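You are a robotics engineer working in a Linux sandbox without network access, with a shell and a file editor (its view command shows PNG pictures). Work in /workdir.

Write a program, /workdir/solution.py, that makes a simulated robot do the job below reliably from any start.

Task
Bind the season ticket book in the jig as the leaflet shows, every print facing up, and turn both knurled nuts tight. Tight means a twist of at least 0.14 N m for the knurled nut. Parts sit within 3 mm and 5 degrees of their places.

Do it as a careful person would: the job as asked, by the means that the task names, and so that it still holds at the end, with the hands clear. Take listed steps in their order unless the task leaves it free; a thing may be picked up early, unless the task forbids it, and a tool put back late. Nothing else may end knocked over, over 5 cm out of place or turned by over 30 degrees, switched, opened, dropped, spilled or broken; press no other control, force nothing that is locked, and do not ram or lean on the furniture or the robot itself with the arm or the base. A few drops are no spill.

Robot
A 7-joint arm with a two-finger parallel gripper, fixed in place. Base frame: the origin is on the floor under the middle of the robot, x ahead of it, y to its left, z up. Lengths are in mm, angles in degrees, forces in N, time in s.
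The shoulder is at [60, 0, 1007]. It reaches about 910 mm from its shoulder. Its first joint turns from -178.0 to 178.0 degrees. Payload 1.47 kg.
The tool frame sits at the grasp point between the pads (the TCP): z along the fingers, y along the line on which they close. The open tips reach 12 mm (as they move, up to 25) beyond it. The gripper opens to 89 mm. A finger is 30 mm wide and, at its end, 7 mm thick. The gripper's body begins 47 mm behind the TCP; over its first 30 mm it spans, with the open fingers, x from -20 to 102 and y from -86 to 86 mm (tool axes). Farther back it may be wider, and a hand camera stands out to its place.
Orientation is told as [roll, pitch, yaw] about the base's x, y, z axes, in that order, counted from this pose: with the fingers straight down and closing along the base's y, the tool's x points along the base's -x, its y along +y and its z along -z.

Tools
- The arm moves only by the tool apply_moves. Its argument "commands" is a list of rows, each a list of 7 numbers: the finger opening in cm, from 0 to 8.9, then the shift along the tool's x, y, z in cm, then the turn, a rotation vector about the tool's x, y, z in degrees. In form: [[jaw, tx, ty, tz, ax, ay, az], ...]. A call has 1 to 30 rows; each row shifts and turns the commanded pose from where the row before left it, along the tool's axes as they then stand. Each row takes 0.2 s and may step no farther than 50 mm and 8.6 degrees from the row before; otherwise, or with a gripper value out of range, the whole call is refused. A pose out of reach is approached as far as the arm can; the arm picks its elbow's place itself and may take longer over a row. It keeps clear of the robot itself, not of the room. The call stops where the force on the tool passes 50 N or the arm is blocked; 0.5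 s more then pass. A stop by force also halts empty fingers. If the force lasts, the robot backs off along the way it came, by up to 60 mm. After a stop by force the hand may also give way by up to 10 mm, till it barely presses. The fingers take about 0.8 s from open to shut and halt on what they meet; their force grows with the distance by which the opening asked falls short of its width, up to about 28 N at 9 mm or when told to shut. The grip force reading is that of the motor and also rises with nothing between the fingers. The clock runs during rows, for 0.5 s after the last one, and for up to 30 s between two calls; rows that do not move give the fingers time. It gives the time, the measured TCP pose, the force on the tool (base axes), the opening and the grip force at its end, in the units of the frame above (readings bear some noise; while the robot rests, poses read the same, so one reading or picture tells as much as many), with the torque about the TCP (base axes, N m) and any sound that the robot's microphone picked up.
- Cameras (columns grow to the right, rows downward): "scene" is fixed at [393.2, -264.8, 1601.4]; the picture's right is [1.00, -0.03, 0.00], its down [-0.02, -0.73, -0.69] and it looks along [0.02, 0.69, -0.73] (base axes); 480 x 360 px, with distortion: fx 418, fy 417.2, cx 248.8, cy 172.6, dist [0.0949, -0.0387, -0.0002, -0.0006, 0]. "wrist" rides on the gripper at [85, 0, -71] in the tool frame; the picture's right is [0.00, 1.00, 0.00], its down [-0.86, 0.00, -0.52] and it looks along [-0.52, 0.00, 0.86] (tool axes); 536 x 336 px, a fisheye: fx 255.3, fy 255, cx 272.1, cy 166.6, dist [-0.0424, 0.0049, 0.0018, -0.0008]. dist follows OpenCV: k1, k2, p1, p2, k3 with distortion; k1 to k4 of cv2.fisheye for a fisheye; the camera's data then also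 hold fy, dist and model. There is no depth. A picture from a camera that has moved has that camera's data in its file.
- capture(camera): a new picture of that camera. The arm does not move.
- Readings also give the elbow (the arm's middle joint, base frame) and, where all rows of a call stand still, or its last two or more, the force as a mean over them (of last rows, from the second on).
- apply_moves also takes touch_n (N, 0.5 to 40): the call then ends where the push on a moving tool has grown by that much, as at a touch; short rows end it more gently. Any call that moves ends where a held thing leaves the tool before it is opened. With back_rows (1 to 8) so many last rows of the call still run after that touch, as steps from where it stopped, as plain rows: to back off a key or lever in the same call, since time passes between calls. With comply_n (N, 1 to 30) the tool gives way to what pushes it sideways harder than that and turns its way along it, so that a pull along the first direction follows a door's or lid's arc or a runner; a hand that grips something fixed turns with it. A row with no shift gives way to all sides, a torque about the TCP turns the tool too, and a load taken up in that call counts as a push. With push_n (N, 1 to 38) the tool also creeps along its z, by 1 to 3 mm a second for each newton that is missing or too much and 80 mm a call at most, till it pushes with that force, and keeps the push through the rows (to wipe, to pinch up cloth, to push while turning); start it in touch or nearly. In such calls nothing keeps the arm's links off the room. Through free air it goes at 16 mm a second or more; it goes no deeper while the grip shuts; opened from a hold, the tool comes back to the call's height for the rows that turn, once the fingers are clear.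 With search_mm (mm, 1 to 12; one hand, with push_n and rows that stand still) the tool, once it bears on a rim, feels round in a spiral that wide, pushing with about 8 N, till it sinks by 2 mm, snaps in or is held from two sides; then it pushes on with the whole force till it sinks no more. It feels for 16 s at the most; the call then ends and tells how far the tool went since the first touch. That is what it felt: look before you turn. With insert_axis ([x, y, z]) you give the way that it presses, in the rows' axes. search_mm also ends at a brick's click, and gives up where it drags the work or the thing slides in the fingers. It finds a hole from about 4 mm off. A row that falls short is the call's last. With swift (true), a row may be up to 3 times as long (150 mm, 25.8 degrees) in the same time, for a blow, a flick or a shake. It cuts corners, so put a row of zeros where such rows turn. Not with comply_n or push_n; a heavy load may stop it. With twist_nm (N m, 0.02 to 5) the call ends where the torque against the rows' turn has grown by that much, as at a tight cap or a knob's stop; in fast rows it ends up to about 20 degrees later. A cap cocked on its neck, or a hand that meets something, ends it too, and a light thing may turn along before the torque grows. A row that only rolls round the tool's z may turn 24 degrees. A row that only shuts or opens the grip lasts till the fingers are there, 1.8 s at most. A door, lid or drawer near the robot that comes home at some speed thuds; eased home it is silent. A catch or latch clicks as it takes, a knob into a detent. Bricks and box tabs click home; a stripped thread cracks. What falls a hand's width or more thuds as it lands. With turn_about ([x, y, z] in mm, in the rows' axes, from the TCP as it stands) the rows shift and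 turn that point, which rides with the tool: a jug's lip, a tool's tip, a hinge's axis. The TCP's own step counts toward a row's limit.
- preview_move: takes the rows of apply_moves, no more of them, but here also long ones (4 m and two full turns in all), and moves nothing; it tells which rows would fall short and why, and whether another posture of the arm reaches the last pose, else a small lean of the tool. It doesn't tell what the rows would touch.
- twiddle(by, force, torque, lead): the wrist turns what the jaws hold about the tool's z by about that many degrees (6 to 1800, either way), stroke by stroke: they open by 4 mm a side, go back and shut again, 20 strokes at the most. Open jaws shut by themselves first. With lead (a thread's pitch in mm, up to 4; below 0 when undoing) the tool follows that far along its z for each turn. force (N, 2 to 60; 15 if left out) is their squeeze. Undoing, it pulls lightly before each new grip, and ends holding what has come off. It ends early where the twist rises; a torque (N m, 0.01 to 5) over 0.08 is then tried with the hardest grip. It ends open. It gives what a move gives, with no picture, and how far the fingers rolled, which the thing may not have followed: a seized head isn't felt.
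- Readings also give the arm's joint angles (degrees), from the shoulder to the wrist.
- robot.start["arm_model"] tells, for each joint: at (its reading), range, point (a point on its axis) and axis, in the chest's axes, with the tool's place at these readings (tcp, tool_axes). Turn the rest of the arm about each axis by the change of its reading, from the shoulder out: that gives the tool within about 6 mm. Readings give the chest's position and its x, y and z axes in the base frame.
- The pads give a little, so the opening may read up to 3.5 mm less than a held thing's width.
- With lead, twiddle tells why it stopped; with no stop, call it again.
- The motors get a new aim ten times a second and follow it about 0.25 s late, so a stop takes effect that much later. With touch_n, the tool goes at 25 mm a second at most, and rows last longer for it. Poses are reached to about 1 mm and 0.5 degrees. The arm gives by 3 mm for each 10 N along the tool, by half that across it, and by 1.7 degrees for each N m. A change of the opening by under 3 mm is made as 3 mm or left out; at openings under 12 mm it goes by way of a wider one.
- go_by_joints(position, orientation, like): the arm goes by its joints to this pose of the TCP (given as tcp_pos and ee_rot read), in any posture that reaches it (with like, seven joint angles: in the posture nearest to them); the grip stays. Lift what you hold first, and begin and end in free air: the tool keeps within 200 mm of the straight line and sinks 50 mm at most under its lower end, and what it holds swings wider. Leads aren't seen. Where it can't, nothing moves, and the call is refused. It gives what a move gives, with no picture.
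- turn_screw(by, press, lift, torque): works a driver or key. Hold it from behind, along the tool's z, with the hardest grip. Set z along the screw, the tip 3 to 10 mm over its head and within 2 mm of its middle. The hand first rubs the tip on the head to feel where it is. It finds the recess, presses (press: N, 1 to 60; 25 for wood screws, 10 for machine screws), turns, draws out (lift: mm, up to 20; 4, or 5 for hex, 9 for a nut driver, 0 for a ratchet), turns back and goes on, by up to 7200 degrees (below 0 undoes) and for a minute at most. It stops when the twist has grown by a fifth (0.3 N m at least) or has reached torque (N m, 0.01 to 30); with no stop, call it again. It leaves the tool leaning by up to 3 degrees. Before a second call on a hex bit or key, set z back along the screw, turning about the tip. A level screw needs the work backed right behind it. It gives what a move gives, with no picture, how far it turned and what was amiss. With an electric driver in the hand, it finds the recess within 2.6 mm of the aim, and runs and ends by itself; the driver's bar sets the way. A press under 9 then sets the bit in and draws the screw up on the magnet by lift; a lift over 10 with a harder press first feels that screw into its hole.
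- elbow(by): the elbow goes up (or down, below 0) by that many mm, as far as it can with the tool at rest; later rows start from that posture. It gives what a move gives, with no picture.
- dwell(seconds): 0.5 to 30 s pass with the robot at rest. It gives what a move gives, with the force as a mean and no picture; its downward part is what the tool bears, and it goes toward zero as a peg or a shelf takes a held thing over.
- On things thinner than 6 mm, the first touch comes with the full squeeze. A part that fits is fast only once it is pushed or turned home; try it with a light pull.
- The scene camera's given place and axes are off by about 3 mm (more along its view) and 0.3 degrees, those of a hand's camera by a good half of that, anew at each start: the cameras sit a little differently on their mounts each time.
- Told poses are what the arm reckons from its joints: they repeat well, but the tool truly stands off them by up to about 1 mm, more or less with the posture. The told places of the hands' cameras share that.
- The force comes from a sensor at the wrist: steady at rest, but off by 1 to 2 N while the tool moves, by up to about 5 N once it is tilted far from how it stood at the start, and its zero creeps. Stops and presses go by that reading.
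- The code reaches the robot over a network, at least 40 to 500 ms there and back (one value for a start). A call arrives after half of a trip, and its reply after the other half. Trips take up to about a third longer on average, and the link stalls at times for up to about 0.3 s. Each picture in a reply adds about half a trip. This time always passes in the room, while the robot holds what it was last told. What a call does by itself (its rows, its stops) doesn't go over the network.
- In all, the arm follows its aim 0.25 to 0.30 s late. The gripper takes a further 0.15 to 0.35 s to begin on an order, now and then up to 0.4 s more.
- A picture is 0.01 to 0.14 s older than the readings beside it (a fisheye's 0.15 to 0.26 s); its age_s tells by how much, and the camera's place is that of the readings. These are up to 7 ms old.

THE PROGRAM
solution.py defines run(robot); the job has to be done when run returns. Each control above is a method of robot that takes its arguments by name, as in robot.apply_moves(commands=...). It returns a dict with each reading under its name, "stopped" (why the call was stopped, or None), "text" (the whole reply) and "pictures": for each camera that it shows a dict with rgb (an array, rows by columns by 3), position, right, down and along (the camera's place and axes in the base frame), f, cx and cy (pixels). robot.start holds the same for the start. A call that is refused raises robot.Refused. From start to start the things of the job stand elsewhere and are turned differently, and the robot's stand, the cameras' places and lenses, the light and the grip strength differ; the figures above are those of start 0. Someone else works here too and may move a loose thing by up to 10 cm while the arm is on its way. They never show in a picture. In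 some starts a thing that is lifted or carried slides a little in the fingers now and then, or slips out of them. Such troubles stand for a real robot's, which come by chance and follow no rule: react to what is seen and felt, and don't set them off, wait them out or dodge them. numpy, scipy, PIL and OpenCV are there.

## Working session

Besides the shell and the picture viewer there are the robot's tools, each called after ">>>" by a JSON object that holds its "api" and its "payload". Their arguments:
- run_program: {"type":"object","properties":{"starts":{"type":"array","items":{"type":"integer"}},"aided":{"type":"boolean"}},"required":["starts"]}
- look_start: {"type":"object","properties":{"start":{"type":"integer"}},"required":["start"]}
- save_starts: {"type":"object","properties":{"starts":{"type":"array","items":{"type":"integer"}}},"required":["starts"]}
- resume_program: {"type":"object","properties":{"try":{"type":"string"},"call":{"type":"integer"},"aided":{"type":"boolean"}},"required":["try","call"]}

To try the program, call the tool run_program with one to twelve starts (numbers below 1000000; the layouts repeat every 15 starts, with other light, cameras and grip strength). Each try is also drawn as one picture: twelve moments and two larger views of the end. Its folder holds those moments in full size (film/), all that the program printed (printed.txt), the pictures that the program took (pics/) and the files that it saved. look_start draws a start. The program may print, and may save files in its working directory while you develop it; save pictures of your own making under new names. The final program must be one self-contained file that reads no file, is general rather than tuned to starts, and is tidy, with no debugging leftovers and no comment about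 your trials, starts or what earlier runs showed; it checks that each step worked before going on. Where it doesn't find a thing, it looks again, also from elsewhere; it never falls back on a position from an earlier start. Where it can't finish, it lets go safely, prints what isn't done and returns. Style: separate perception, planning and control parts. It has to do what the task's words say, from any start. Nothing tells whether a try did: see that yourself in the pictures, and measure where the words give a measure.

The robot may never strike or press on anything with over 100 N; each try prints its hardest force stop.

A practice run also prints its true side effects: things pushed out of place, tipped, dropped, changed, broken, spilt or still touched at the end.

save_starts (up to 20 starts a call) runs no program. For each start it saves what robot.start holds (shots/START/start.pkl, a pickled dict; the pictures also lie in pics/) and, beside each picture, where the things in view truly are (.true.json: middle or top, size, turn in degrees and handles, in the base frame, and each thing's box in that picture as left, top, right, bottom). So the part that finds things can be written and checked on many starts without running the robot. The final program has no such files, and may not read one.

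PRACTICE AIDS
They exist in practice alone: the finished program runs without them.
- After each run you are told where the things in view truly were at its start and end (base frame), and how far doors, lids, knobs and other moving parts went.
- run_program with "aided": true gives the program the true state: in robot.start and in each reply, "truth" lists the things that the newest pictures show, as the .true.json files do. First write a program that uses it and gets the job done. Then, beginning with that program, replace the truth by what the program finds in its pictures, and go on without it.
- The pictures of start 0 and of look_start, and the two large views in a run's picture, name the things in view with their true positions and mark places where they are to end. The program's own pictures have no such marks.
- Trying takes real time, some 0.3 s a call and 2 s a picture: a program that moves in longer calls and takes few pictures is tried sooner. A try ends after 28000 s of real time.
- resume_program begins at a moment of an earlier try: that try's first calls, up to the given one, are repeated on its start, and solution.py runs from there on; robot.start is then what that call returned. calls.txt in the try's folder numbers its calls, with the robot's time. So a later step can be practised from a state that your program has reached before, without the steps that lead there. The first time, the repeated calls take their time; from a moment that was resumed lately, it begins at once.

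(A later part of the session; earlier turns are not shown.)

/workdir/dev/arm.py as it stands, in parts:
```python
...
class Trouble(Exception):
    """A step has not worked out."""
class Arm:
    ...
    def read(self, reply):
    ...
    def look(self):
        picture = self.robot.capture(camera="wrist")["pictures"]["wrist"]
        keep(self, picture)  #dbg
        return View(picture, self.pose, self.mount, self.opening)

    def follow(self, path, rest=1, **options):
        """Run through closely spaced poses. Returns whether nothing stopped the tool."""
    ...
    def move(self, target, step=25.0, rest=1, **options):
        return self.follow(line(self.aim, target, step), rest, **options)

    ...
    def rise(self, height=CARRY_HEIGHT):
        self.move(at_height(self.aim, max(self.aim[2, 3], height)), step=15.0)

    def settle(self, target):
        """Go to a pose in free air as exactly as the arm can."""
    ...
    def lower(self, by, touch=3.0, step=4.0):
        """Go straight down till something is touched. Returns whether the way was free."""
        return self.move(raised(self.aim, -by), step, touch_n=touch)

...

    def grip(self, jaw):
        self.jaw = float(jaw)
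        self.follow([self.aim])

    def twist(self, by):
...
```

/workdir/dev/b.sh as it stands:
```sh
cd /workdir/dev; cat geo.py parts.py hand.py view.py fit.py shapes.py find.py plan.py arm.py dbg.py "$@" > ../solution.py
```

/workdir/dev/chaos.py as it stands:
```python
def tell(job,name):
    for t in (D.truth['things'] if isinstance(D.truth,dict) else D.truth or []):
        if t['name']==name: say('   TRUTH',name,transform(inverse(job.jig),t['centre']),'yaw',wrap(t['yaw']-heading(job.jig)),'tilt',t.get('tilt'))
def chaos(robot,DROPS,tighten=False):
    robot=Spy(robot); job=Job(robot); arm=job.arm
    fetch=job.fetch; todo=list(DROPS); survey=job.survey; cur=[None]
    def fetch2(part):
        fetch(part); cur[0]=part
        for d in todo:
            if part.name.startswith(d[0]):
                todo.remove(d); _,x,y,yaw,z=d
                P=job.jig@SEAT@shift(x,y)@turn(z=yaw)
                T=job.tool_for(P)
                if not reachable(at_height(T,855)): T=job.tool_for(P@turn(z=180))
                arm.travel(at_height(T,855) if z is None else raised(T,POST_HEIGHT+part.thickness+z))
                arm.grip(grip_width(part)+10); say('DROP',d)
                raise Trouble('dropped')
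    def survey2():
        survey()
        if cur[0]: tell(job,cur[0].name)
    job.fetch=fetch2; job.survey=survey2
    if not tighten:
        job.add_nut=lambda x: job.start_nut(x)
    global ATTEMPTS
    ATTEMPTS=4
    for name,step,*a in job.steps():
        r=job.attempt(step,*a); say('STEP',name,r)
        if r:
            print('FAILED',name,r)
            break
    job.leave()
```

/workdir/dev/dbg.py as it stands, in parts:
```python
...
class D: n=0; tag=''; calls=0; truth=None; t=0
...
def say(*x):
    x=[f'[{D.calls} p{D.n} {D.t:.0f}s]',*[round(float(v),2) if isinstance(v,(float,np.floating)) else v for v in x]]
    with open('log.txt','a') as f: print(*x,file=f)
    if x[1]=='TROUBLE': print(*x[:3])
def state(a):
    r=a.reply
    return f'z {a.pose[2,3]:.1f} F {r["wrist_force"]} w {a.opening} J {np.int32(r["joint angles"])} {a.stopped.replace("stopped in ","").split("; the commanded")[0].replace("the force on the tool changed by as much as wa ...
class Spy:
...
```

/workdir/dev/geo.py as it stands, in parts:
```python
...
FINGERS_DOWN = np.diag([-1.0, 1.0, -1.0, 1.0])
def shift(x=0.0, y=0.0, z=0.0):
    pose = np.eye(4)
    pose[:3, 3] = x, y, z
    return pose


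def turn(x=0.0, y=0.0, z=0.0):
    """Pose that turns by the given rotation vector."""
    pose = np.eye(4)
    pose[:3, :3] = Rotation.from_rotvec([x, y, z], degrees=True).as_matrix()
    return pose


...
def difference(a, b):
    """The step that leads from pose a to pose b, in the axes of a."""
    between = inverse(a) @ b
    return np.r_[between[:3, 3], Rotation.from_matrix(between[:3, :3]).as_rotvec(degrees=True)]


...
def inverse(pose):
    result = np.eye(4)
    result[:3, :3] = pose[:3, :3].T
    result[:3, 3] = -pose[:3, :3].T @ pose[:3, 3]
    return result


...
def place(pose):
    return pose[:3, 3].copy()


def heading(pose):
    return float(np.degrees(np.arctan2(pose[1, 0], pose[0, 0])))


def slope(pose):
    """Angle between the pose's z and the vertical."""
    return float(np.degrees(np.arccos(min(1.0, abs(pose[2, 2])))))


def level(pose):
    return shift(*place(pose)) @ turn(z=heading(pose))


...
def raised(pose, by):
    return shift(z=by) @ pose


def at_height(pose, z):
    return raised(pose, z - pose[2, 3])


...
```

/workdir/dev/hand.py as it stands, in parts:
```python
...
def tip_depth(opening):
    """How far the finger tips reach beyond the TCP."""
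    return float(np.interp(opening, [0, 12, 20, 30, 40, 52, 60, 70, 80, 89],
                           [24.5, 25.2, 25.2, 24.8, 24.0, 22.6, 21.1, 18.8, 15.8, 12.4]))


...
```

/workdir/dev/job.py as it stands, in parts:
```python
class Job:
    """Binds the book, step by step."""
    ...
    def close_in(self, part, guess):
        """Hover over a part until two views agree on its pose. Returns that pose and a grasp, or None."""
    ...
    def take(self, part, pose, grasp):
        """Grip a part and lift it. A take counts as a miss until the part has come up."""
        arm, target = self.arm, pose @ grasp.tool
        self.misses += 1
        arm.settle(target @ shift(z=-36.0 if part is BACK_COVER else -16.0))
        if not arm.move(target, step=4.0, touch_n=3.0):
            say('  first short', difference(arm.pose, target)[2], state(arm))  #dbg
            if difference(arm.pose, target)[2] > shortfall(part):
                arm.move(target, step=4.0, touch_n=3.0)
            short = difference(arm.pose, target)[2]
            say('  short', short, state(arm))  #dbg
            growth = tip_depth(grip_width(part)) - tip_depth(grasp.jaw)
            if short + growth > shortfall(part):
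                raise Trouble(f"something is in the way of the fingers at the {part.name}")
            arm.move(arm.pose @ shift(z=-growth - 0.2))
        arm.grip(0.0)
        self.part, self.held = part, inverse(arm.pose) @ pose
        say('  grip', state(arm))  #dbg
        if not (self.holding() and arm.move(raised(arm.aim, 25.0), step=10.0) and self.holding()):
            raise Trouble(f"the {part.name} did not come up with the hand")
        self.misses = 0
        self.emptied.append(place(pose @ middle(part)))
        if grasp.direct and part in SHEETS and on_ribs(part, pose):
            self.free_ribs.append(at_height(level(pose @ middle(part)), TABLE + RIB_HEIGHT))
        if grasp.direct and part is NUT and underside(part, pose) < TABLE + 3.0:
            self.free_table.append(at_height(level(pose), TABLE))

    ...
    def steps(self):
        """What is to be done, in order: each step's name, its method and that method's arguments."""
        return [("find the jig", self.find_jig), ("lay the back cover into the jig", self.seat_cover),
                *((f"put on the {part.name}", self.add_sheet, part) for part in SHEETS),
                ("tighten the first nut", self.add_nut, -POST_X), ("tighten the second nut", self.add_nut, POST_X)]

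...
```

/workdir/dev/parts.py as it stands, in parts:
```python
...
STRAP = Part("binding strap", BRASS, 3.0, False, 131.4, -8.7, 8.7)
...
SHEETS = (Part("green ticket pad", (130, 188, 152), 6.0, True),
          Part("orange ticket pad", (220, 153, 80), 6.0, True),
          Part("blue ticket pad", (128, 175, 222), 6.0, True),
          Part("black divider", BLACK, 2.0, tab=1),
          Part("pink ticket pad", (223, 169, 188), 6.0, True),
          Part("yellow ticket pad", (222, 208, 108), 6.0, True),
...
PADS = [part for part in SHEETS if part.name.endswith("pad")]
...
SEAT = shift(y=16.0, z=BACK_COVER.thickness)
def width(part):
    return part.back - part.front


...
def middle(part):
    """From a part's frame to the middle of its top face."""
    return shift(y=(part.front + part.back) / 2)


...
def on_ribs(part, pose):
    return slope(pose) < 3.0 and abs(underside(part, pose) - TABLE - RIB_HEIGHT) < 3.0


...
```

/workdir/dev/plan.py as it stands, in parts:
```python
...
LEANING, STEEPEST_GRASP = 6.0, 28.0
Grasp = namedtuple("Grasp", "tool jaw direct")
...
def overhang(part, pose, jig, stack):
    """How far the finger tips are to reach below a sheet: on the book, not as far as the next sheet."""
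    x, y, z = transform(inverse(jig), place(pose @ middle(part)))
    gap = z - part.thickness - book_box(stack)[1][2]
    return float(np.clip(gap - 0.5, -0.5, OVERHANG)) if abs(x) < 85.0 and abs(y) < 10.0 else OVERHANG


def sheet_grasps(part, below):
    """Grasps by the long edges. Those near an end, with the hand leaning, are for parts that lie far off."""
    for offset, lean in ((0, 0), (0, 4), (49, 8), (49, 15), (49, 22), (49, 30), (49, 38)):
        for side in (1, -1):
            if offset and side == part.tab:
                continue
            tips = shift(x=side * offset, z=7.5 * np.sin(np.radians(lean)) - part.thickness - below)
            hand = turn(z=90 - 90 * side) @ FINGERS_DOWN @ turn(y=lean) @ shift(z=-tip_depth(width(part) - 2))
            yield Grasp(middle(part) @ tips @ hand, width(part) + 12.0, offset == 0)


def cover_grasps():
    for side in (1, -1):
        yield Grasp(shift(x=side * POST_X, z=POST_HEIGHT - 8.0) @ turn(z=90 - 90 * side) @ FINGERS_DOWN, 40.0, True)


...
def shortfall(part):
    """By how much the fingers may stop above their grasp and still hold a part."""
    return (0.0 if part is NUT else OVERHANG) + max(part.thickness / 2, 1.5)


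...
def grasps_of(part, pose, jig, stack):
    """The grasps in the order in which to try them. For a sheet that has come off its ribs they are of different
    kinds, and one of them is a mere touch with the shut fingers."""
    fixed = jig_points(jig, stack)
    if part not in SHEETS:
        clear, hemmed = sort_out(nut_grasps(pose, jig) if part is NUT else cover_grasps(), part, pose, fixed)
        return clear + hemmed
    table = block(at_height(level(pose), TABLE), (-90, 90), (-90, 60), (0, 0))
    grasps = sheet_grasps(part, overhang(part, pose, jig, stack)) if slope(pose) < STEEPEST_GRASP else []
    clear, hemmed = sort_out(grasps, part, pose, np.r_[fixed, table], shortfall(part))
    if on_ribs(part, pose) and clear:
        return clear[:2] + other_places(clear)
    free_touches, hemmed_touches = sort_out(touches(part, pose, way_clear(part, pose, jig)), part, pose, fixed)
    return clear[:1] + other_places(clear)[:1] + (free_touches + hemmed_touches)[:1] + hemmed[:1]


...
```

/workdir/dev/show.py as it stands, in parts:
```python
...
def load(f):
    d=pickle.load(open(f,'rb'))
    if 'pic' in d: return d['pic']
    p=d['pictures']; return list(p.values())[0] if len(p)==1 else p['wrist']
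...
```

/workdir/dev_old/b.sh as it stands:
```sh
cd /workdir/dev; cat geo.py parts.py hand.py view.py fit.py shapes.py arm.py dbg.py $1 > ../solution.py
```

```bash
cd /workdir; grep -n "jig \[\|bed\|lead" runs/036*/log.txt | head -12 | cut -c1-150; cd dev; python3 - <<'EOF'
j=open('job.py').read()
a=j.index("        if not arm.move(target, step=4.0, touch_n=3.0):"); b=j.index("        self.part, self.held = part, inverse(arm.pose) @ pose")
j=j[:a]+'''        if arm.move(target, step=4.0, touch_n=3.0):
            arm.grip(0.0)
        else:
            say('  first short', difference(arm.pose, target)[2], state(arm))  #dbg
            if difference(arm.pose, target)[2] > shortfall(part):
                arm.move(target, step=4.0, touch_n=3.0)
            if difference(arm.pose, target)[2] > shortfall(part):
                raise Trouble(f"something is in the way of the fingers at the {part.name}")
            arm.grip(0.0, push_n=3.0)
'''+j[b:]
open('job.py','w').write(j)
a=open('arm.py').read()
a=a.replace('''    def grip(self, jaw):
        self.jaw = float(jaw)
        self.follow([self.aim])
''','''    def grip(self, jaw, **options):
        self.jaw = float(jaw)
        self.follow([self.aim], **options)
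''')
open('arm.py','w').write(a)
c=open('chaos.py').read()
c=c.replace("def chaos(robot,DROPS,tighten=False):\n    robot=Spy(robot); job=Job(robot); arm=job.arm\n","""def chaos(robot,DROPS,tighten=False,prepare=None):
    robot=Spy(robot)
    if prepare: robot.start['pictures']['scene']=robot.capture(camera='scene')['pictures']['scene']
    job=Job(robot); arm=job.arm; first=prepare(job) if prepare else 0
""").replace("in job.steps():","in job.steps()[first:]:")
open('chaos.py','w').write(c)
EOF
python3 -c "
import pickle
d=pickle.load(open('/workdir/runs/036_start19/016_blue.pkl','rb')); print(d['mount'].round(5).tolist())"
```

```text
1:[15 p7 31s] jig [430.59 502.12 752.94] -44.94 0.91
3:[15 p7 31s] back cover lead [209.58 614.61 758.51] -60.54 0.6 [0.75 0.68 1.24]
9:[38 p10 72s]   bed -0.1 z 780.1 F [-1.9, -2.5, 7.2] w 0.0 J [ 46  46   9  81  -8  52 -77] 
11:[38 p10 72s] green ticket pad lead [535.18 324.8  760.35] -44.47 0.42 [1.13 0.9  1.67]
17:[54 p12 107s]   bed -0.1 z 786.0 F [-2.4, -3.2, 5.9] w 0.0 J [ 45  45  11  81  -9  53 -75] 
19:[54 p12 107s] orange ticket pad lead [ 49.68 722.41 760.11] -60.65 0.29 [0.87 0.92 1.67]
25:[75 p14 147s]   bed -0.07 z 792.0 F [-2.4, -2.8, 6.4] w 0.0 J [ 44  45  12  81 -10  54 -75] 
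27:[75 p14 147s] blue ticket pad lead [717.28 267.52 760.18] -44.74 0.28 [1.17 0.9  1.69]
33:[96 p16 187s]   bed -0.05 z 798.0 F [-2.1, -3.0, 6.3] w 0.0 J [ 42  45  14  81 -12  55 -74] 
35:[96 p16 187s] black divider lead [595.42 143.22 756.57] -44.5 0.36 [0.81 0.87 1.49]
41:[123 p23 233s] black divider lead [405.58 474.   758.78] -40.41 45.92 [0.92 0.74 1.3 ]
43:[125 p24 248s] black divider lead [405.58 474.   758.78] -40.41 45.92 [0.92 0.74 1.3 ]
[[0.00032, -0.85648, -0.51619, 84.65394], [1.0, 0.00068, -0.00052, -0.1891], [0.00079, -0.51619, 0.85648, -70.02904], [0.0, 0.0, 0.0, 1.0]]
```

```bash
cd /workdir/dev; cat > c2.py <<'EOF'
def prep(job):
    job.arm.mount=np.array([[0.00032, -0.85648, -0.51619, 84.65394], [1.0, 0.00068, -0.00052, -0.1891], [0.00079, -0.51619, 0.85648, -70.02904], [0.0, 0.0, 0.0, 1.0]])
    job.jig=shift(430.59,502.12,752)@turn(z=-44.94); job.posts=job.jig@SEAT; job.stack=18.0; job.touch_bias=0.6; job.surveys=3
    job.free_ribs=[shift(535.18,324.8,755)@turn(z=-44.6)@shift(y=-16)@shift(y=16)]
    job.arm.jaw=64.0
    return 5
def run(robot):
    chaos(robot,[('pink',0,0,0,4),('white',0,-35,0,4),('binding',0,-35,0,4),('knurled',70,-72,0,None)],True,prep)
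EOF
sh b.sh job.py chaos.py c2.py
```

```text
(no output)
```

>>> {"api": "resume_program", "payload": {"try": "036_start19", "call": 150, "aided": true}}

```text
start 19: the program ran to its end; ended at 592 s after 125 calls; force stops 0; side effects: none; picture: runs/037_start19/film.png
truly, at the start (base frame, mm): back cover middle [210.0, 616.0, 785.0], turned -61.0 degrees; green ticket pad middle [535.0, 324.0, 758.0], turned -45.0 degrees; orange ticket pad middle [51.0, 722.0, 758.0], turned -61.0 degrees; blue ticket pad middle [717.0, 266.0, 758.0], turned -45.0 degrees; black divider middle [593.0, 140.0, 756.0], turned -45.0 degrees; pink ticket pad middle [203.0, 807.0, 758.0], turned -61.0 degrees; yellow ticket pad middle [474.0, 262.0, 758.0], turned -45.0 degrees; purple ticket pad middle [134.0, 573.0, 758.0], turned -61.0 degrees; white divider middle [124.0, 762.0, 756.0], turned -61.0 degrees; front cover middle [656.0, 204.0, 756.0], turned -45.0 degrees; binding strap middle [286.0, 658.0, 756.0], turned -61.0 degrees; knurled nut middle [333.0, 515.0, 745.0], turned 107.0 degrees; knurled nut middle [292.0, 467.0, 745.0], turned 155.0 degrees; ribbed board middle [596.0, 264.0, 747.0], turned -45.0 degrees
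truly, at the end (base frame, mm): back cover middle [430.0, 502.0, 782.0], turned -45.0 degrees; green ticket pad middle [431.0, 502.0, 759.0], turned -45.0 degrees; orange ticket pad middle [430.0, 502.0, 765.0], turned -45.0 degrees; blue ticket pad middle [430.0, 502.0, 771.0], turned -45.0 degrees; black divider middle [328.0, 407.0, 741.0], turned -69.0 degrees; pink ticket pad middle [203.0, 807.0, 758.0], turned -61.0 degrees; yellow ticket pad middle [474.0, 262.0, 758.0], turned -45.0 degrees; purple ticket pad middle [134.0, 573.0, 758.0], turned -61.0 degrees; white divider middle [124.0, 762.0, 756.0], turned -61.0 degrees; front cover middle [656.0, 204.0, 756.0], turned -45.0 degrees; binding strap middle [286.0, 658.0, 756.0], turned -61.0 degrees; knurled nut middle [333.0, 516.0, 745.0], turned 107.0 degrees; knurled nut middle [271.0, 456.0, 745.0], turned 155.0 degrees; ribbed board middle [168.0, 690.0, 747.0], turned -61.0 degrees; ticket book leaflet middle [418.0, 838.0, 873.0], turned -45.0 degrees; ribbed board middle [596.0, 264.0, 747.0], turned -45.0 degrees
truly, parts that move: teal box right lid wing turns from 90 (shut) to 0 (open) degrees: 0 at the start, 0 to 0 on the way, 0 at the end
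[23 p7 364s] TROUBLE the black divider did not come up with the hand
[49 p15 420s] TROUBLE something is in the way of the fingers at the black divider
[98 p30 533s] TROUBLE the black divider did not come up with the hand
[122 p38 586s] TROUBLE something is in the way of the fingers at the black divider
FAILED put on the black divider something is in the way of the fingers at the black divider
```

```bash
cd /workdir; grep -v "lead\|TRUTH" runs/037*/log.txt | cut -c1-200; sed -n 168,176p runs/037*/calls.txt; cat dev/show.py; ls runs/037*/ | head -20 | tr '\n' ' '
```

```text
[17 p7 355s]   measure [ 0.44 -0.31 -0.41 -0.81  0.01 -0.08] 0.92 1.66 mis 0.35
[22 p7 362s]   first short 4.91 z 760.8 F [-0.2, 0.0, 0.3] w 63.5 J [ 46  27   8 118  -6  36 -57] row 5: touch
[23 p7 364s]   grip z 766.1 F [2.0, 0.5, 4.0] w 0.0 J [ 46  26   8 118  -6  36 -57] 
[23 p7 364s] TROUBLE the black divider did not come up with the hand z 766.1 F [2.0, 0.5, 4.0] w 0.0 J [ 46  26   8 118  -6  36 -57] 
[41 p14 402s]   measure [ 0.67  0.06  0.29 -0.12 -0.16  0.11] 0.93 1.66 mis 0.37
[43 p15 413s]   measure [ 0.93  0.36  0.34 -0.23 -0.12  0.1 ] 0.95 1.69 mis 0.38
[48 p15 419s]   first short 15.98 z 772.7 F [-0.3, -0.7, 0.8] w 64.2 J [ 25  41  44 104 -41  56 156] row 2: touch
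[49 p15 420s] TROUBLE something is in the way of the fingers at the black divider z 772.6 F [0.1, -0.8, 0.6] w 63.8 J [ 25  41  44 104 -41  56 156] row 2: touch
[67 p22 457s]   measure [ 0.7  -0.29 -0.62 -0.43 -0.03 -0.19] 0.96 1.72 mis 0.36
[69 p23 468s]   measure [ 0.48 -0.32 -0.09 -0.32  0.11 -0.04] 0.92 1.69 mis 0.34
[73 p23 481s]   drag from [ 0.03 -0.44 -0.32] z 766.1 F [0.6, 0.6, 2.5] w 0.0 J [ 55  24   1 120   0  34  11] 
[75 p23 489s]   drag to [-30.17  -0.38  -0.38] z 766.3 F [2.2, 1.6, 5.0] w 0.0 J [ 55  20   1 127   0  31  12] 
[92 p30 524s]   measure [ 0.55  0.07  0.35 -0.53 -0.18 -0.17] 0.87 1.62 mis 0.37
[97 p30 530s]   first short 4.11 z 760.1 F [0.3, 0.2, 0.0] w 63.8 J [ 47  23   9 124  -7  32 -48] row 5: touch
[98 p30 533s]   grip z 765.9 F [-0.4, 1.0, 2.7] w 0.0 J [ 46  22   9 124  -6  33 -49] 
[98 p30 533s] TROUBLE the black divider did not come up with the hand z 765.9 F [-0.4, 1.0, 2.7] w 0.0 J [ 46  22   9 124  -6  33 -49] 
[116 p37 570s]   measure [ 0.63  0.02  0.25 -0.17  0.04  0.08] 0.95 1.71 mis 0.37
[118 p38 581s]   measure [ 0.53  0.01  0.13 -0.16 -0.32  0.06] 0.93 1.68 mis 0.37
[121 p38 585s]   first short 16.04 z 772.7 F [-0.3, -0.5, 0.8] w 63.8 J [ 23  40  45 107 -40  56 159] row 2: touch
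[122 p38 586s] TROUBLE something is in the way of the fingers at the black divider z 772.8 F [0.2, -0.2, -0.1] w 63.5 J [ 23  39  44 107 -40  56 159] row 3: touch
[122 p38 586s] STEP put on the black divider something is in the way of the fingers at the black divider
168 357.1 s apply_moves
169 358.1 s apply_moves
170 359.1 s apply_moves
171 360.0 s apply_moves
172 361.6 s apply_moves
173 363.6 s apply_moves
174 365.8 s apply_moves
175 367.8 s apply_moves
176 372.0 s apply_moves
import sys,pickle,cv2,numpy as np
def load(f):
    d=pickle.load(open(f,'rb'))
    if 'pic' in d: return d['pic']
    p=d['pictures']; return list(p.values())[0] if len(p)==1 else p['wrist']
def sheet(out,ims,cols):
    ims=list(ims)
    while len(ims)%cols: ims.append(ims[0]*0)
    cv2.imwrite(out,np.vstack([np.hstack(ims[i:i+cols]) for i in range(0,len(ims),cols)]))
if __name__=='__main__':
    out,sc,cols=sys.argv[1],float(sys.argv[2]),int(sys.argv[3])
    ims=[cv2.resize((load(f)['rgb'][...,::-1] if f.endswith('pkl') else cv2.imread(f)),(int(536*sc),int(336*sc)),interpolation=cv2.INTER_CUBIC if sc>1 else cv2.INTER_AREA) for f in sys.argv[4:]]
    for im,f in zip(ims,sys.argv[4:]): cv2.putText(im,f.split('/')[-1][:-4],(2,12),0,.45,(0,255,255))
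    sheet(out,ims,cols)
001_survey.pkl 002_survey.pkl 003_survey.pkl 004_survey.pkl 005_survey.pkl 006_survey.pkl 007_black.pkl 008_survey.pkl 009_survey.pkl 010_survey.pkl 011_survey.pkl 012_survey.pkl 013_survey.pkl 014_black.pkl 015_black.pkl 016_survey.pkl 017_survey.pkl 018_survey.pkl 019_survey.pkl 020_survey.pkl 
```

```bash
cd /workdir/dev; cat > e22.py <<'EOF'
def run(robot):
    robot=Spy(robot)
    robot.start['pictures']['scene']=robot.capture(camera='scene')['pictures']['scene']
    job=Job(robot); arm=job.arm; prep(job); part=SHEETS[3]
    guess=job.jig@shift(-1.87,-117.88,-10)@turn(z=-18.06)@shift(y=3.5)@inverse(middle(part))
    for force,jaws,lean in TRIALS:
        pose,grasp=job.close_in(part,guess); guess=pose
        T=pose@grasp.tool
        arm.jaw=58.0
        arm.settle(T@shift(z=-16))
        arm.move(T,step=4.0,touch_n=3.0); say('touch',state(arm))
        arm.follow([arm.aim],rest=4,push_n=force); say('push',state(arm))
        for j in jaws:
            arm.grip(j); say('  jaw',j,state(arm),arm.reply['gripper_force'])
            if arm.opening<44: break
        arm.look()
        arm.move(raised(arm.aim,12),step=10); say('lift',state(arm)); arm.look(); tell(job,part.name)
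        if arm.opening>44: arm.lower(12)
        arm.grip(64); arm.rise()
    print(open('log.txt').read())
TRIALS=[(4,(55,52,49,46,40,0),0),(12,(0,),0)]
EOF
sed -n 1,6p c2.py > c2p.py; sh b.sh job.py chaos.py c2p.py e22.py
```

```text
(no output)
```

>>> {"api": "resume_program", "payload": {"try": "036_start19", "call": 150, "aided": true}}

```text
start 19: the program ran to its end; ended at 367 s after 33 calls; force stops 0; side effects: none; picture: runs/038_start19/film.png
truly, at the start (base frame, mm): back cover middle [210.0, 616.0, 785.0], turned -61.0 degrees; green ticket pad middle [535.0, 324.0, 758.0], turned -45.0 degrees; orange ticket pad middle [51.0, 722.0, 758.0], turned -61.0 degrees; blue ticket pad middle [717.0, 266.0, 758.0], turned -45.0 degrees; black divider middle [593.0, 140.0, 756.0], turned -45.0 degrees; pink ticket pad middle [203.0, 807.0, 758.0], turned -61.0 degrees; yellow ticket pad middle [474.0, 262.0, 758.0], turned -45.0 degrees; purple ticket pad middle [134.0, 573.0, 758.0], turned -61.0 degrees; white divider middle [124.0, 762.0, 756.0], turned -61.0 degrees; front cover middle [656.0, 204.0, 756.0], turned -45.0 degrees; binding strap middle [286.0, 658.0, 756.0], turned -61.0 degrees; knurled nut middle [333.0, 515.0, 745.0], turned 107.0 degrees; knurled nut middle [292.0, 467.0, 745.0], turned 155.0 degrees; ribbed board middle [596.0, 264.0, 747.0], turned -45.0 degrees
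truly, at the end (base frame, mm): back cover middle [430.0, 502.0, 782.0], turned -45.0 degrees; green ticket pad middle [431.0, 502.0, 759.0], turned -45.0 degrees; orange ticket pad middle [430.0, 502.0, 765.0], turned -45.0 degrees; blue ticket pad middle [430.0, 502.0, 771.0], turned -45.0 degrees; black divider middle [354.0, 424.0, 741.0], turned -63.0 degrees; pink ticket pad middle [203.0, 807.0, 758.0], turned -61.0 degrees; yellow ticket pad middle [474.0, 262.0, 758.0], turned -45.0 degrees; purple ticket pad middle [134.0, 573.0, 758.0], turned -61.0 degrees; white divider middle [124.0, 762.0, 756.0], turned -61.0 degrees; front cover middle [656.0, 204.0, 756.0], turned -45.0 degrees; binding strap middle [286.0, 658.0, 756.0], turned -61.0 degrees; knurled nut middle [333.0, 516.0, 745.0], turned 107.0 degrees; knurled nut middle [287.0, 463.0, 745.0], turned 160.0 degrees; ribbed board middle [596.0, 264.0, 747.0], turned -45.0 degrees; ribbed board middle [168.0, 690.0, 747.0], turned -61.0 degrees; ticket book leaflet middle [418.0, 838.0, 873.0], turned -45.0 degrees
[3 p1 327s]   measure [-1.   -0.31 -1.36 -0.57 -0.29  0.36] 0.94 1.68 mis 0.35
[8 p1 334s] touch z 761.8 F [0.0, 0.1, -0.2] w 58.5 J [ 49  26   6 118  -6  36 -57] row 5: touch
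[9 p1 335s] push z 761.4 F [-0.5, -0.1, 4.1] w 58.9 J [ 49  26   6 118  -6  35 -57] 
[10 p1 337s]   jaw 55 z 761.9 F [0.9, -0.1, 5.0] w 55.1 J [ 49  26   6 118  -6  35 -57]  1.1
[11 p1 338s]   jaw 52 z 763.4 F [0.5, 0.1, 6.9] w 53.6 J [ 48  26   7 117  -5  35 -57]  1.3
[12 p1 341s]   jaw 49 z 763.4 F [0.4, -0.1, 7.4] w 52.1 J [ 49  26   6 118  -6  35 -57]  1.4
[13 p1 342s]   jaw 46 z 765.3 F [0.8, 0.1, 1.1] w 45.2 J [ 48  26   7 118  -6  35 -57] row 2: the held thing left the tool 0.1
[14 p1 344s]   jaw 40 z 765.9 F [0.0, -0.7, 3.8] w 39.9 J [ 48  26   7 118  -6  35 -57]  1.4
[16 p2 345s] lift z 775.7 F [0.1, 0.0, -0.9] w 39.5 J [ 48  25   7 118  -5  36 -57] 
[17 p3 345s]    TRUTH black divider [  -1.87 -116.47  -11.  ] yaw -18.06 tilt 0
[21 p4 351s]   measure [ 0.1   1.4   0.16 -0.   -0.05 -0.18] 0.9 1.64 mis 0.36
[26 p4 358s] touch z 761.6 F [-0.1, -0.2, -0.1] w 58.5 J [ 47  27   8 117  -6  36 -56] row 6: touch
[27 p4 360s] push z 760.7 F [-1.1, -4.0, 12.6] w 60.8 J [ 47  27   8 117  -6  36 -57] 
[28 p4 362s]   jaw 0 z 765.8 F [-0.8, -1.7, 19.0] w 0.0 J [ 47  27   8 117  -6  35 -56]  15.9
[30 p5 363s] lift z 766.1 F [0.5, 0.8, 1.9] w 0.0 J [ 47  26   8 117  -7  36 -56] 
[31 p6 363s]    TRUTH black divider [  -1.16 -114.35  -11.  ] yaw -18.06 tilt 0
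```

```bash
cd /workdir; ls runs/038*/ | tr '\n' ' '; python3 - <<'EOF'
import pickle,cv2,numpy as np
ims=[]
for n in ('001','002','003'):
    import glob
    d=pickle.load(open(glob.glob(f'runs/038_start19/{n}_*.pkl')[0],'rb'))
    im=d['pic']['rgb'][100:260,150:400,::-1]
    ims.append(cv2.resize(im,None,fx=3.2,fy=3.2,interpolation=cv2.INTER_CUBIC))
cv2.imwrite('v/a.png',np.vstack(ims[:2]))
EOF
```

```text
001_black.pkl 002_black.pkl 003_black.pkl 004_black.pkl 005_black.pkl 006_black.pkl calls.txt film film.png log.txt pics printed.txt solution.py 
```

View /workdir/v/a.png

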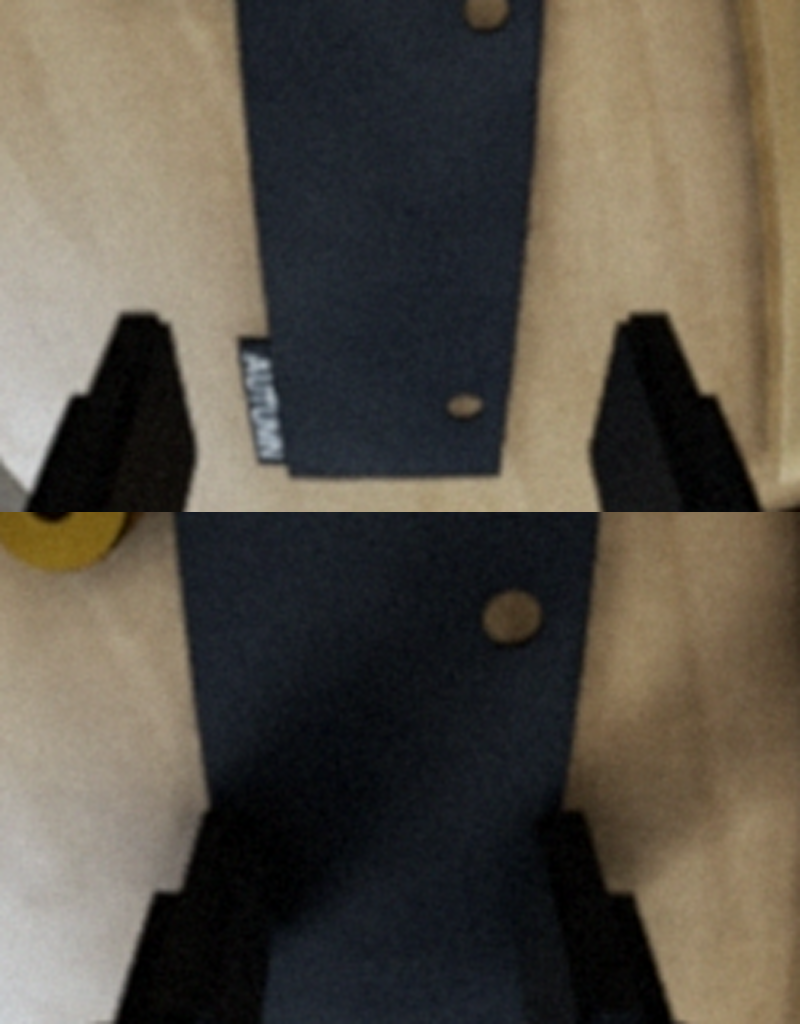

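```bash
cd /workdir/dev; cat > e22.py <<'EOF'
def run(robot):
    robot=Spy(robot)
    robot.start['pictures']['scene']=robot.capture(camera='scene')['pictures']['scene']
    job=Job(robot); arm=job.arm; prep(job); part=SHEETS[3]
    guess=job.jig@shift(-1.87,-117.88,-10)@turn(z=-18.06)@shift(y=3.5)@inverse(middle(part))
    out=[]
    for pre,dz,jaw,lean in TRIALS:
        pose,grasp=job.close_in(part,guess); guess=pose
        T=at_height(level(pose@grasp.tool)@turn(x=180),755)
        T=T@shift(z=22)@turn(y=lean)@shift(z=-22)
        arm.jaw=pre
        arm.settle(raised(T,18))
        arm.lower(18,step=2.0); z0=arm.pose[2,3]
        arm.follow([arm.aim],rest=4,push_n=2.0); z1=arm.pose[2,3]
        arm.move(raised(arm.aim,dz)); z2=arm.pose[2,3]; f2=arm.reply['wrist_force'][2]
        arm.grip(jaw); s=f'z {arm.pose[2,3]:.1f} F {arm.reply["wrist_force"][2]} w {arm.opening} g {arm.reply["gripper_force"]} {arm.stopped[-30:]}'
        arm.move(raised(arm.aim,12),step=6); w=arm.opening; g=arm.reply["gripper_force"]; arm.look()
        t=[t for t in D.truth['things'] if t['name']==part.name][0] if isinstance(D.truth,dict) else [t for t in D.truth if t['name']==part.name][0]
        print((pre,dz,jaw,lean),f'{z0:.1f} {z1:.1f} {z2:.1f} F{f2} | {s} | lifted w {w} g {g} z {t["centre"][2]}')
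        if t['centre'][2]>745: arm.lower(12)
        arm.grip(64); arm.rise()
TRIALS=[(56,0,0,0),(56,0.6,0,0),(56,0,51,0),(56,0.5,50,0),(56,0,48,0),(56,0,0,12),(56,0.5,0,25),(56,0,50,25)]
EOF
sh b.sh job.py chaos.py c2p.py e22.py
```

```text
(no output)
```

>>> {"api": "resume_program", "payload": {"try": "036_start19", "call": 150, "aided": true}}

```text
start 19: the program ran to its end; ended at 488 s after 116 calls; force stops 0; side effects: none; picture: runs/039_start19/film.png
truly, at the start (base frame, mm): back cover middle [210.0, 616.0, 785.0], turned -61.0 degrees; green ticket pad middle [535.0, 324.0, 758.0], turned -45.0 degrees; orange ticket pad middle [51.0, 722.0, 758.0], turned -61.0 degrees; blue ticket pad middle [717.0, 266.0, 758.0], turned -45.0 degrees; black divider middle [593.0, 140.0, 756.0], turned -45.0 degrees; pink ticket pad middle [203.0, 807.0, 758.0], turned -61.0 degrees; yellow ticket pad middle [474.0, 262.0, 758.0], turned -45.0 degrees; purple ticket pad middle [134.0, 573.0, 758.0], turned -61.0 degrees; white divider middle [124.0, 762.0, 756.0], turned -61.0 degrees; front cover middle [656.0, 204.0, 756.0], turned -45.0 degrees; binding strap middle [286.0, 658.0, 756.0], turned -61.0 degrees; knurled nut middle [333.0, 515.0, 745.0], turned 107.0 degrees; knurled nut middle [292.0, 467.0, 745.0], turned 155.0 degrees; ribbed board middle [596.0, 264.0, 747.0], turned -45.0 degrees
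truly, at the end (base frame, mm): back cover middle [430.0, 502.0, 782.0], turned -45.0 degrees; green ticket pad middle [431.0, 502.0, 759.0], turned -45.0 degrees; orange ticket pad middle [430.0, 502.0, 765.0], turned -45.0 degrees; blue ticket pad middle [430.0, 502.0, 771.0], turned -45.0 degrees; black divider middle [353.0, 425.0, 741.0], turned -62.0 degrees; pink ticket pad middle [203.0, 807.0, 758.0], turned -61.0 degrees; yellow ticket pad middle [474.0, 262.0, 758.0], turned -45.0 degrees; purple ticket pad middle [134.0, 573.0, 758.0], turned -61.0 degrees; white divider middle [124.0, 762.0, 756.0], turned -61.0 degrees; front cover middle [656.0, 204.0, 756.0], turned -45.0 degrees; binding strap middle [286.0, 658.0, 756.0], turned -61.0 degrees; knurled nut middle [333.0, 516.0, 745.0], turned 107.0 degrees; knurled nut middle [287.0, 463.0, 745.0], turned 160.0 degrees; ribbed board middle [596.0, 264.0, 747.0], turned -45.0 degrees; ribbed board middle [168.0, 690.0, 747.0], turned -61.0 degrees; box leaflet middle [750.0, 503.0, 873.0], turned 135.0 degrees
(56, 0, 0, 0) 761.8 761.7 761.7 F1.9 | z 765.8 F 9.6 w 0.0 g 16.1  | lifted w 0.0 g 17.2 z 741.0
(56, 0.6, 0, 0) 761.9 761.8 761.8 F2.0 | z 766.0 F 9.9 w 0.0 g 15.9  | lifted w 0.0 g 17.6 z 741.0
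(56, 0, 51, 0) 761.6 761.6 761.6 F1.9 | z 764.0 F 1.6 w 51.3 g 0.0 d pose is now the measured one | lifted w 50.9 g 0.2 z 741.0
(56, 0.5, 50, 0) 761.8 761.7 761.7 F1.7 | z 764.9 F 7.2 w 46.7 g 2.6  | lifted w 46.4 g 0.1 z 741.0
(56, 0, 48, 0) 762.0 761.8 761.8 F2.2 | z 764.3 F 5.7 w 48.3 g 0.8  | lifted w 47.5 g 0.1 z 741.0
(56, 0, 0, 12) 764.6 764.5 764.5 F1.8 | z 765.3 F 4.0 w 52.1 g 20.9  | lifted w 52.1 g 21.1 z 751.0
(56, 0.5, 0, 25) 766.5 766.3 766.4 F1.9 | z 766.9 F 3.3 w 52.1 g 21.9  | lifted w 52.1 g 21.8 z 751.0
(56, 0, 50, 25) 766.0 766.3 766.3 F1.9 | z 766.8 F 3.5 w 52.1 g 2.8  | lifted w 52.1 g 3.8 z 751.0
```

```bash
cd /workdir/dev; python3 - <<'EOF'
p=open('plan.py').read()
a=p.index('def sheet_grasps'); b=p.index('def cover_grasps')
p=p[:a]+'''def sheet_grasps(part, below, pinch):
    """Grasps by the long edges. Those near an end, with the hand leaning, are for parts that lie far off.
    A pinch is for a thin sheet with no room under it: only the corners of leaning pads get low enough."""
    ends = [(49, lean) for lean in (8, 15, 22, 30, 38)]
    for offset, lean in [(0, 18), *ends[1:]] if pinch else [(0, 0), (0, 4), *ends]:
        for side in (1, -1):
            if offset and side == part.tab:
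                continue
            tips = shift(x=side * offset, z=(15.0 if pinch else 7.5) * np.sin(np.radians(lean)) - part.thickness - below)
            hand = turn(z=90 - 90 * side) @ FINGERS_DOWN @ turn(y=lean) @ shift(z=-tip_depth(width(part) - 2))
            yield Grasp(middle(part) @ tips @ hand, width(part) + 12.0, lean < 5)


'''+p[b:]
p=p.replace('''    grasps = sheet_grasps(part, overhang(part, pose, jig, stack)) if slope(pose) < STEEPEST_GRASP else []
''','''    pinch = part not in PADS and not on_ribs(part, pose)
    grasps = sheet_grasps(part, overhang(part, pose, jig, stack), pinch) if slope(pose) < STEEPEST_GRASP else []
''')
open('plan.py','w').write(p)
EOF
cat > t35.py <<'EOF'
from lib import *
import glob,pickle
# on_ribs margin for the sheets as they lie at the start: slope and height of close measurements in earlier logs
import re
jig=shift(430.59,502.12,752)@turn(z=-44.94)
for part,stack,c,t,yaw in ((SHEETS[3],18,(-2,-117,-10),0,-18),(SHEETS[7],38,(0,-110,-10),0,90),(SHEETS[8],40,(0,-72,-9),0,0),(STRAP,43,(-122,25,-9),0,98),(SHEETS[8],40,(0,-30,46),0,5),(SHEETS[8],40,(200,-30,12),0,5)):
    pose=jig@shift(*c)@turn(z=yaw)@turn(x=t)@inverse(middle(part))
    for g in grasps_of(part,pose,jig,stack):
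        T=inverse(jig)@pose@g.tool@shift(z=tip_depth(g.jaw))
        print(part.name,c,g.jaw,g.direct,place(T).round(1),round(heading(T)),round(slope(T)))
EOF
python3 t35.py; grep -h -A1 "lead" ../runs/030*/log.txt | grep -A1 -E "divider|front|strap" | cut -c1-130 | head -40
```

```text
black divider (-2, -117, -10) 64.0 False [  -1.2 -117.3  -10.8] 162 18
black divider (-2, -117, -10) 64.0 False [ -49.3 -101.6  -11.6] -18 15
black divider (-2, -117, -10) 0.0 False [  -2. -117.  -10.] 90 0
white divider (0, -110, -10) 64.0 False [   0.  -110.8  -10.8] 90 18
white divider (0, -110, -10) 0.0 False [   0. -110.  -10.] 90 0
front cover (0, -72, -9) 0.0 False [  0. -72.  -9.] 90 0
binding strap (-122, 25, -9) 0.0 False [-122.   25.   -9.] 0 0
binding strap (-122, 25, -9) 29.4 False [-122.    24.9  -13. ] 98 18
front cover (0, -30, 46) 64.0 False [  0.8 -29.9  44.2] -175 18
front cover (0, -30, 46) 0.0 False [  0. -30.  46.] 90 0
front cover (0, -30, 46) 64.0 False [ 49.5 -25.7  43.4] -175 15
front cover (200, -30, 12) 64.0 False [200.8 -29.9  10.2] -175 18
front cover (200, -30, 12) 64.0 False [249.5 -25.7   9.4] -175 15
front cover (200, -30, 12) 0.0 False [200. -30.  12.] 180 0
[125 p22 241s] black divider lead [602.99 190.02 757.42] -41.34 0.51 [1.   0.86 1.51]
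[127 p23 248s]   measure [-1.12 -1.08 -0.4   0.11  0.17 -0.08] 0.87 1.55 mis 0.16
--
[231 p36 432s] white divider lead [ 54.15 745.12 757.47] -45.08 0.71 [1.26 0.92 1.68]
[233 p37 439s]   measure [-4.41  2.35  1.14 -0.28  1.17 -0.07] 0.95 1.78 mis 0.07
--
[267 p41 491s] front cover lead [660.17 255.15 758.43] -41.28 0.45 [0.77 0.94 1.6 ]
[269 p42 498s]   measure [ 0.03 -0.27  0.22  0.7   0.13 -0.22] 0.88 1.55 mis 0.1
--
[291 p44 532s] binding strap lead [234.05 688.61 757.56] 135.16 0.46 [1.02 0.96 1.65]
[294 p45 544s]   measure [ 0.09 -1.39 -0.23 -0.06 -1.   -0.43] 0.8 1.5 mis 0.02
--
[108 p19 243s] black divider lead [ 425.   -397.04  756.71] -84.2 0.34 [1.02 0.85 1.46]
[110 p20 251s]   measure [-0.69 -1.77 -0.77 -0.21 -0.14  0.05] 0.83 1.48 mis 0.25
--
[218 p37 479s] white divider lead [538.76 387.47 756.54] -87.39 0.33 [1.22 1.   1.79]
[220 p38 488s]   measure [ 1.23  0.14  0.11 -0.36  0.32 -0.13] 0.92 1.75 mis 0.11
--
[242 p40 529s] front cover lead [ 510.93 -387.66  757.41] -84.25 0.27 [0.61 0.84 1.48]
[244 p41 536s]   measure [ 0.08 -1.25 -0.7  -0.09 -0.34  0.05] 0.78 1.45 mis 0.11
--
[266 p43 576s] binding strap lead [632.09 220.71 757.9 ] -87.57 0.11 [0.97 0.95 1.72]
[268 p44 584s]   measure [ 1.25 -0.02 -0.19 -0.04  0.25 -0.3 ] 0.8 1.46 mis 0.06
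--
[110 p19 280s] black divider lead [576.58   7.24 757.18] -42.19 0.57 [0.95 0.82 1.55]
[112 p20 287s]   measure [-0.05 -0.32 -0.08 -0.43  0.01  0.09] 0.81 1.55 mis 0.17
--
[203 p31 465s] white divider lead [ 74.1  660.03 756.46] -45.79 0.15 [1.25 1.   1.85]
[205 p32 472s]   measure [ 0.36  0.44  0.8  -0.25 -0.07 -0.2 ] 0.94 1.82 mis 0.08
--
[226 p34 525s] front cover lead [634.63  71.82 757.75] -42.04 0.12 [0.84 0.89 1.6 ]
[228 p35 533s]   measure [ 0.11 -0.3   0.9   0.32  0.38 -0.05] 0.86 1.61 mis 0.08
--
[247 p37 567s] binding strap lead [254.51 598.3  757.79] -46.0 0.02 [0.95 0.95 1.72]
[249 p38 575s]   measure [ 0.3   0.39  1.08  0.03  0.29 -0.  ] 0.86 1.6 mis 0.03
--
[111 p19 256s] black divider lead [612.07 104.95 756.91] -42.09 0.23 [0.77 0.86 1.47]
[113 p20 263s]   measure [ 1.92  0.96 -0.22 -0.21 -0.17  0.41] 0.83 1.47 mis 0.21
--
[220 p33 480s] white divider lead [ 85.51 691.21 756.68] -41.34 0.54 [1.21 0.98 1.76]
```

```bash
cd /workdir/dev; sh b.sh job.py chaos.py c2.py
```

```text
(no output)
```

>>> {"api": "resume_program", "payload": {"try": "036_start19", "call": 150, "aided": true}}

```text
start 19: the program ran to its end; ended at 1151 s after 320 calls; force stops 0; side effects: none; picture: runs/040_start19/film.png
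truly, at the start (base frame, mm): back cover middle [210.0, 616.0, 785.0], turned -61.0 degrees; green ticket pad middle [535.0, 324.0, 758.0], turned -45.0 degrees; orange ticket pad middle [51.0, 722.0, 758.0], turned -61.0 degrees; blue ticket pad middle [717.0, 266.0, 758.0], turned -45.0 degrees; black divider middle [593.0, 140.0, 756.0], turned -45.0 degrees; pink ticket pad middle [203.0, 807.0, 758.0], turned -61.0 degrees; yellow ticket pad middle [474.0, 262.0, 758.0], turned -45.0 degrees; purple ticket pad middle [134.0, 573.0, 758.0], turned -61.0 degrees; white divider middle [124.0, 762.0, 756.0], turned -61.0 degrees; front cover middle [656.0, 204.0, 756.0], turned -45.0 degrees; binding strap middle [286.0, 658.0, 756.0], turned -61.0 degrees; knurled nut middle [333.0, 515.0, 745.0], turned 107.0 degrees; knurled nut middle [292.0, 467.0, 745.0], turned 155.0 degrees; ribbed board middle [596.0, 264.0, 747.0], turned -45.0 degrees
truly, at the end (base frame, mm): back cover middle [441.0, 512.0, 787.0], turned -47.0 degrees; green ticket pad middle [444.0, 514.0, 764.0], turned -47.0 degrees; orange ticket pad middle [444.0, 514.0, 770.0], turned -47.0 degrees; blue ticket pad middle [443.0, 513.0, 776.0], turned -47.0 degrees; black divider middle [440.0, 510.0, 779.0], turned -47.0 degrees; pink ticket pad middle [537.0, 324.0, 758.0], turned -45.0 degrees; yellow ticket pad middle [474.0, 262.0, 758.0], turned -45.0 degrees; purple ticket pad middle [134.0, 573.0, 758.0], turned -61.0 degrees; white divider middle [124.0, 762.0, 756.0], turned -61.0 degrees; front cover middle [656.0, 204.0, 756.0], turned -45.0 degrees; binding strap middle [286.0, 658.0, 756.0], turned -61.0 degrees; knurled nut middle [333.0, 516.0, 745.0], turned 107.0 degrees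; knurled nut middle [286.0, 463.0, 745.0], turned 160.0 degrees; ribbed board middle [596.0, 264.0, 747.0], turned -45.0 degrees; box leaflet middle [750.0, 503.0, 873.0], turned 135.0 degrees
truly, parts that move: teal box right lid wing turns from 90 (shut) to 0 (open) degrees: 0 at the start, 0 to 0 on the way, 0 at the end
[71 p13 448s] TROUBLE dropped
[175 p44 705s] TROUBLE the pink ticket pad does not come clear
[256 p63 944s] TROUBLE the pink ticket pad does not go over the posts
[315 p74 1140s] TROUBLE the pink ticket pad does not go over the posts
FAILED put on the pink ticket pad the pink ticket pad does not go over the posts
```

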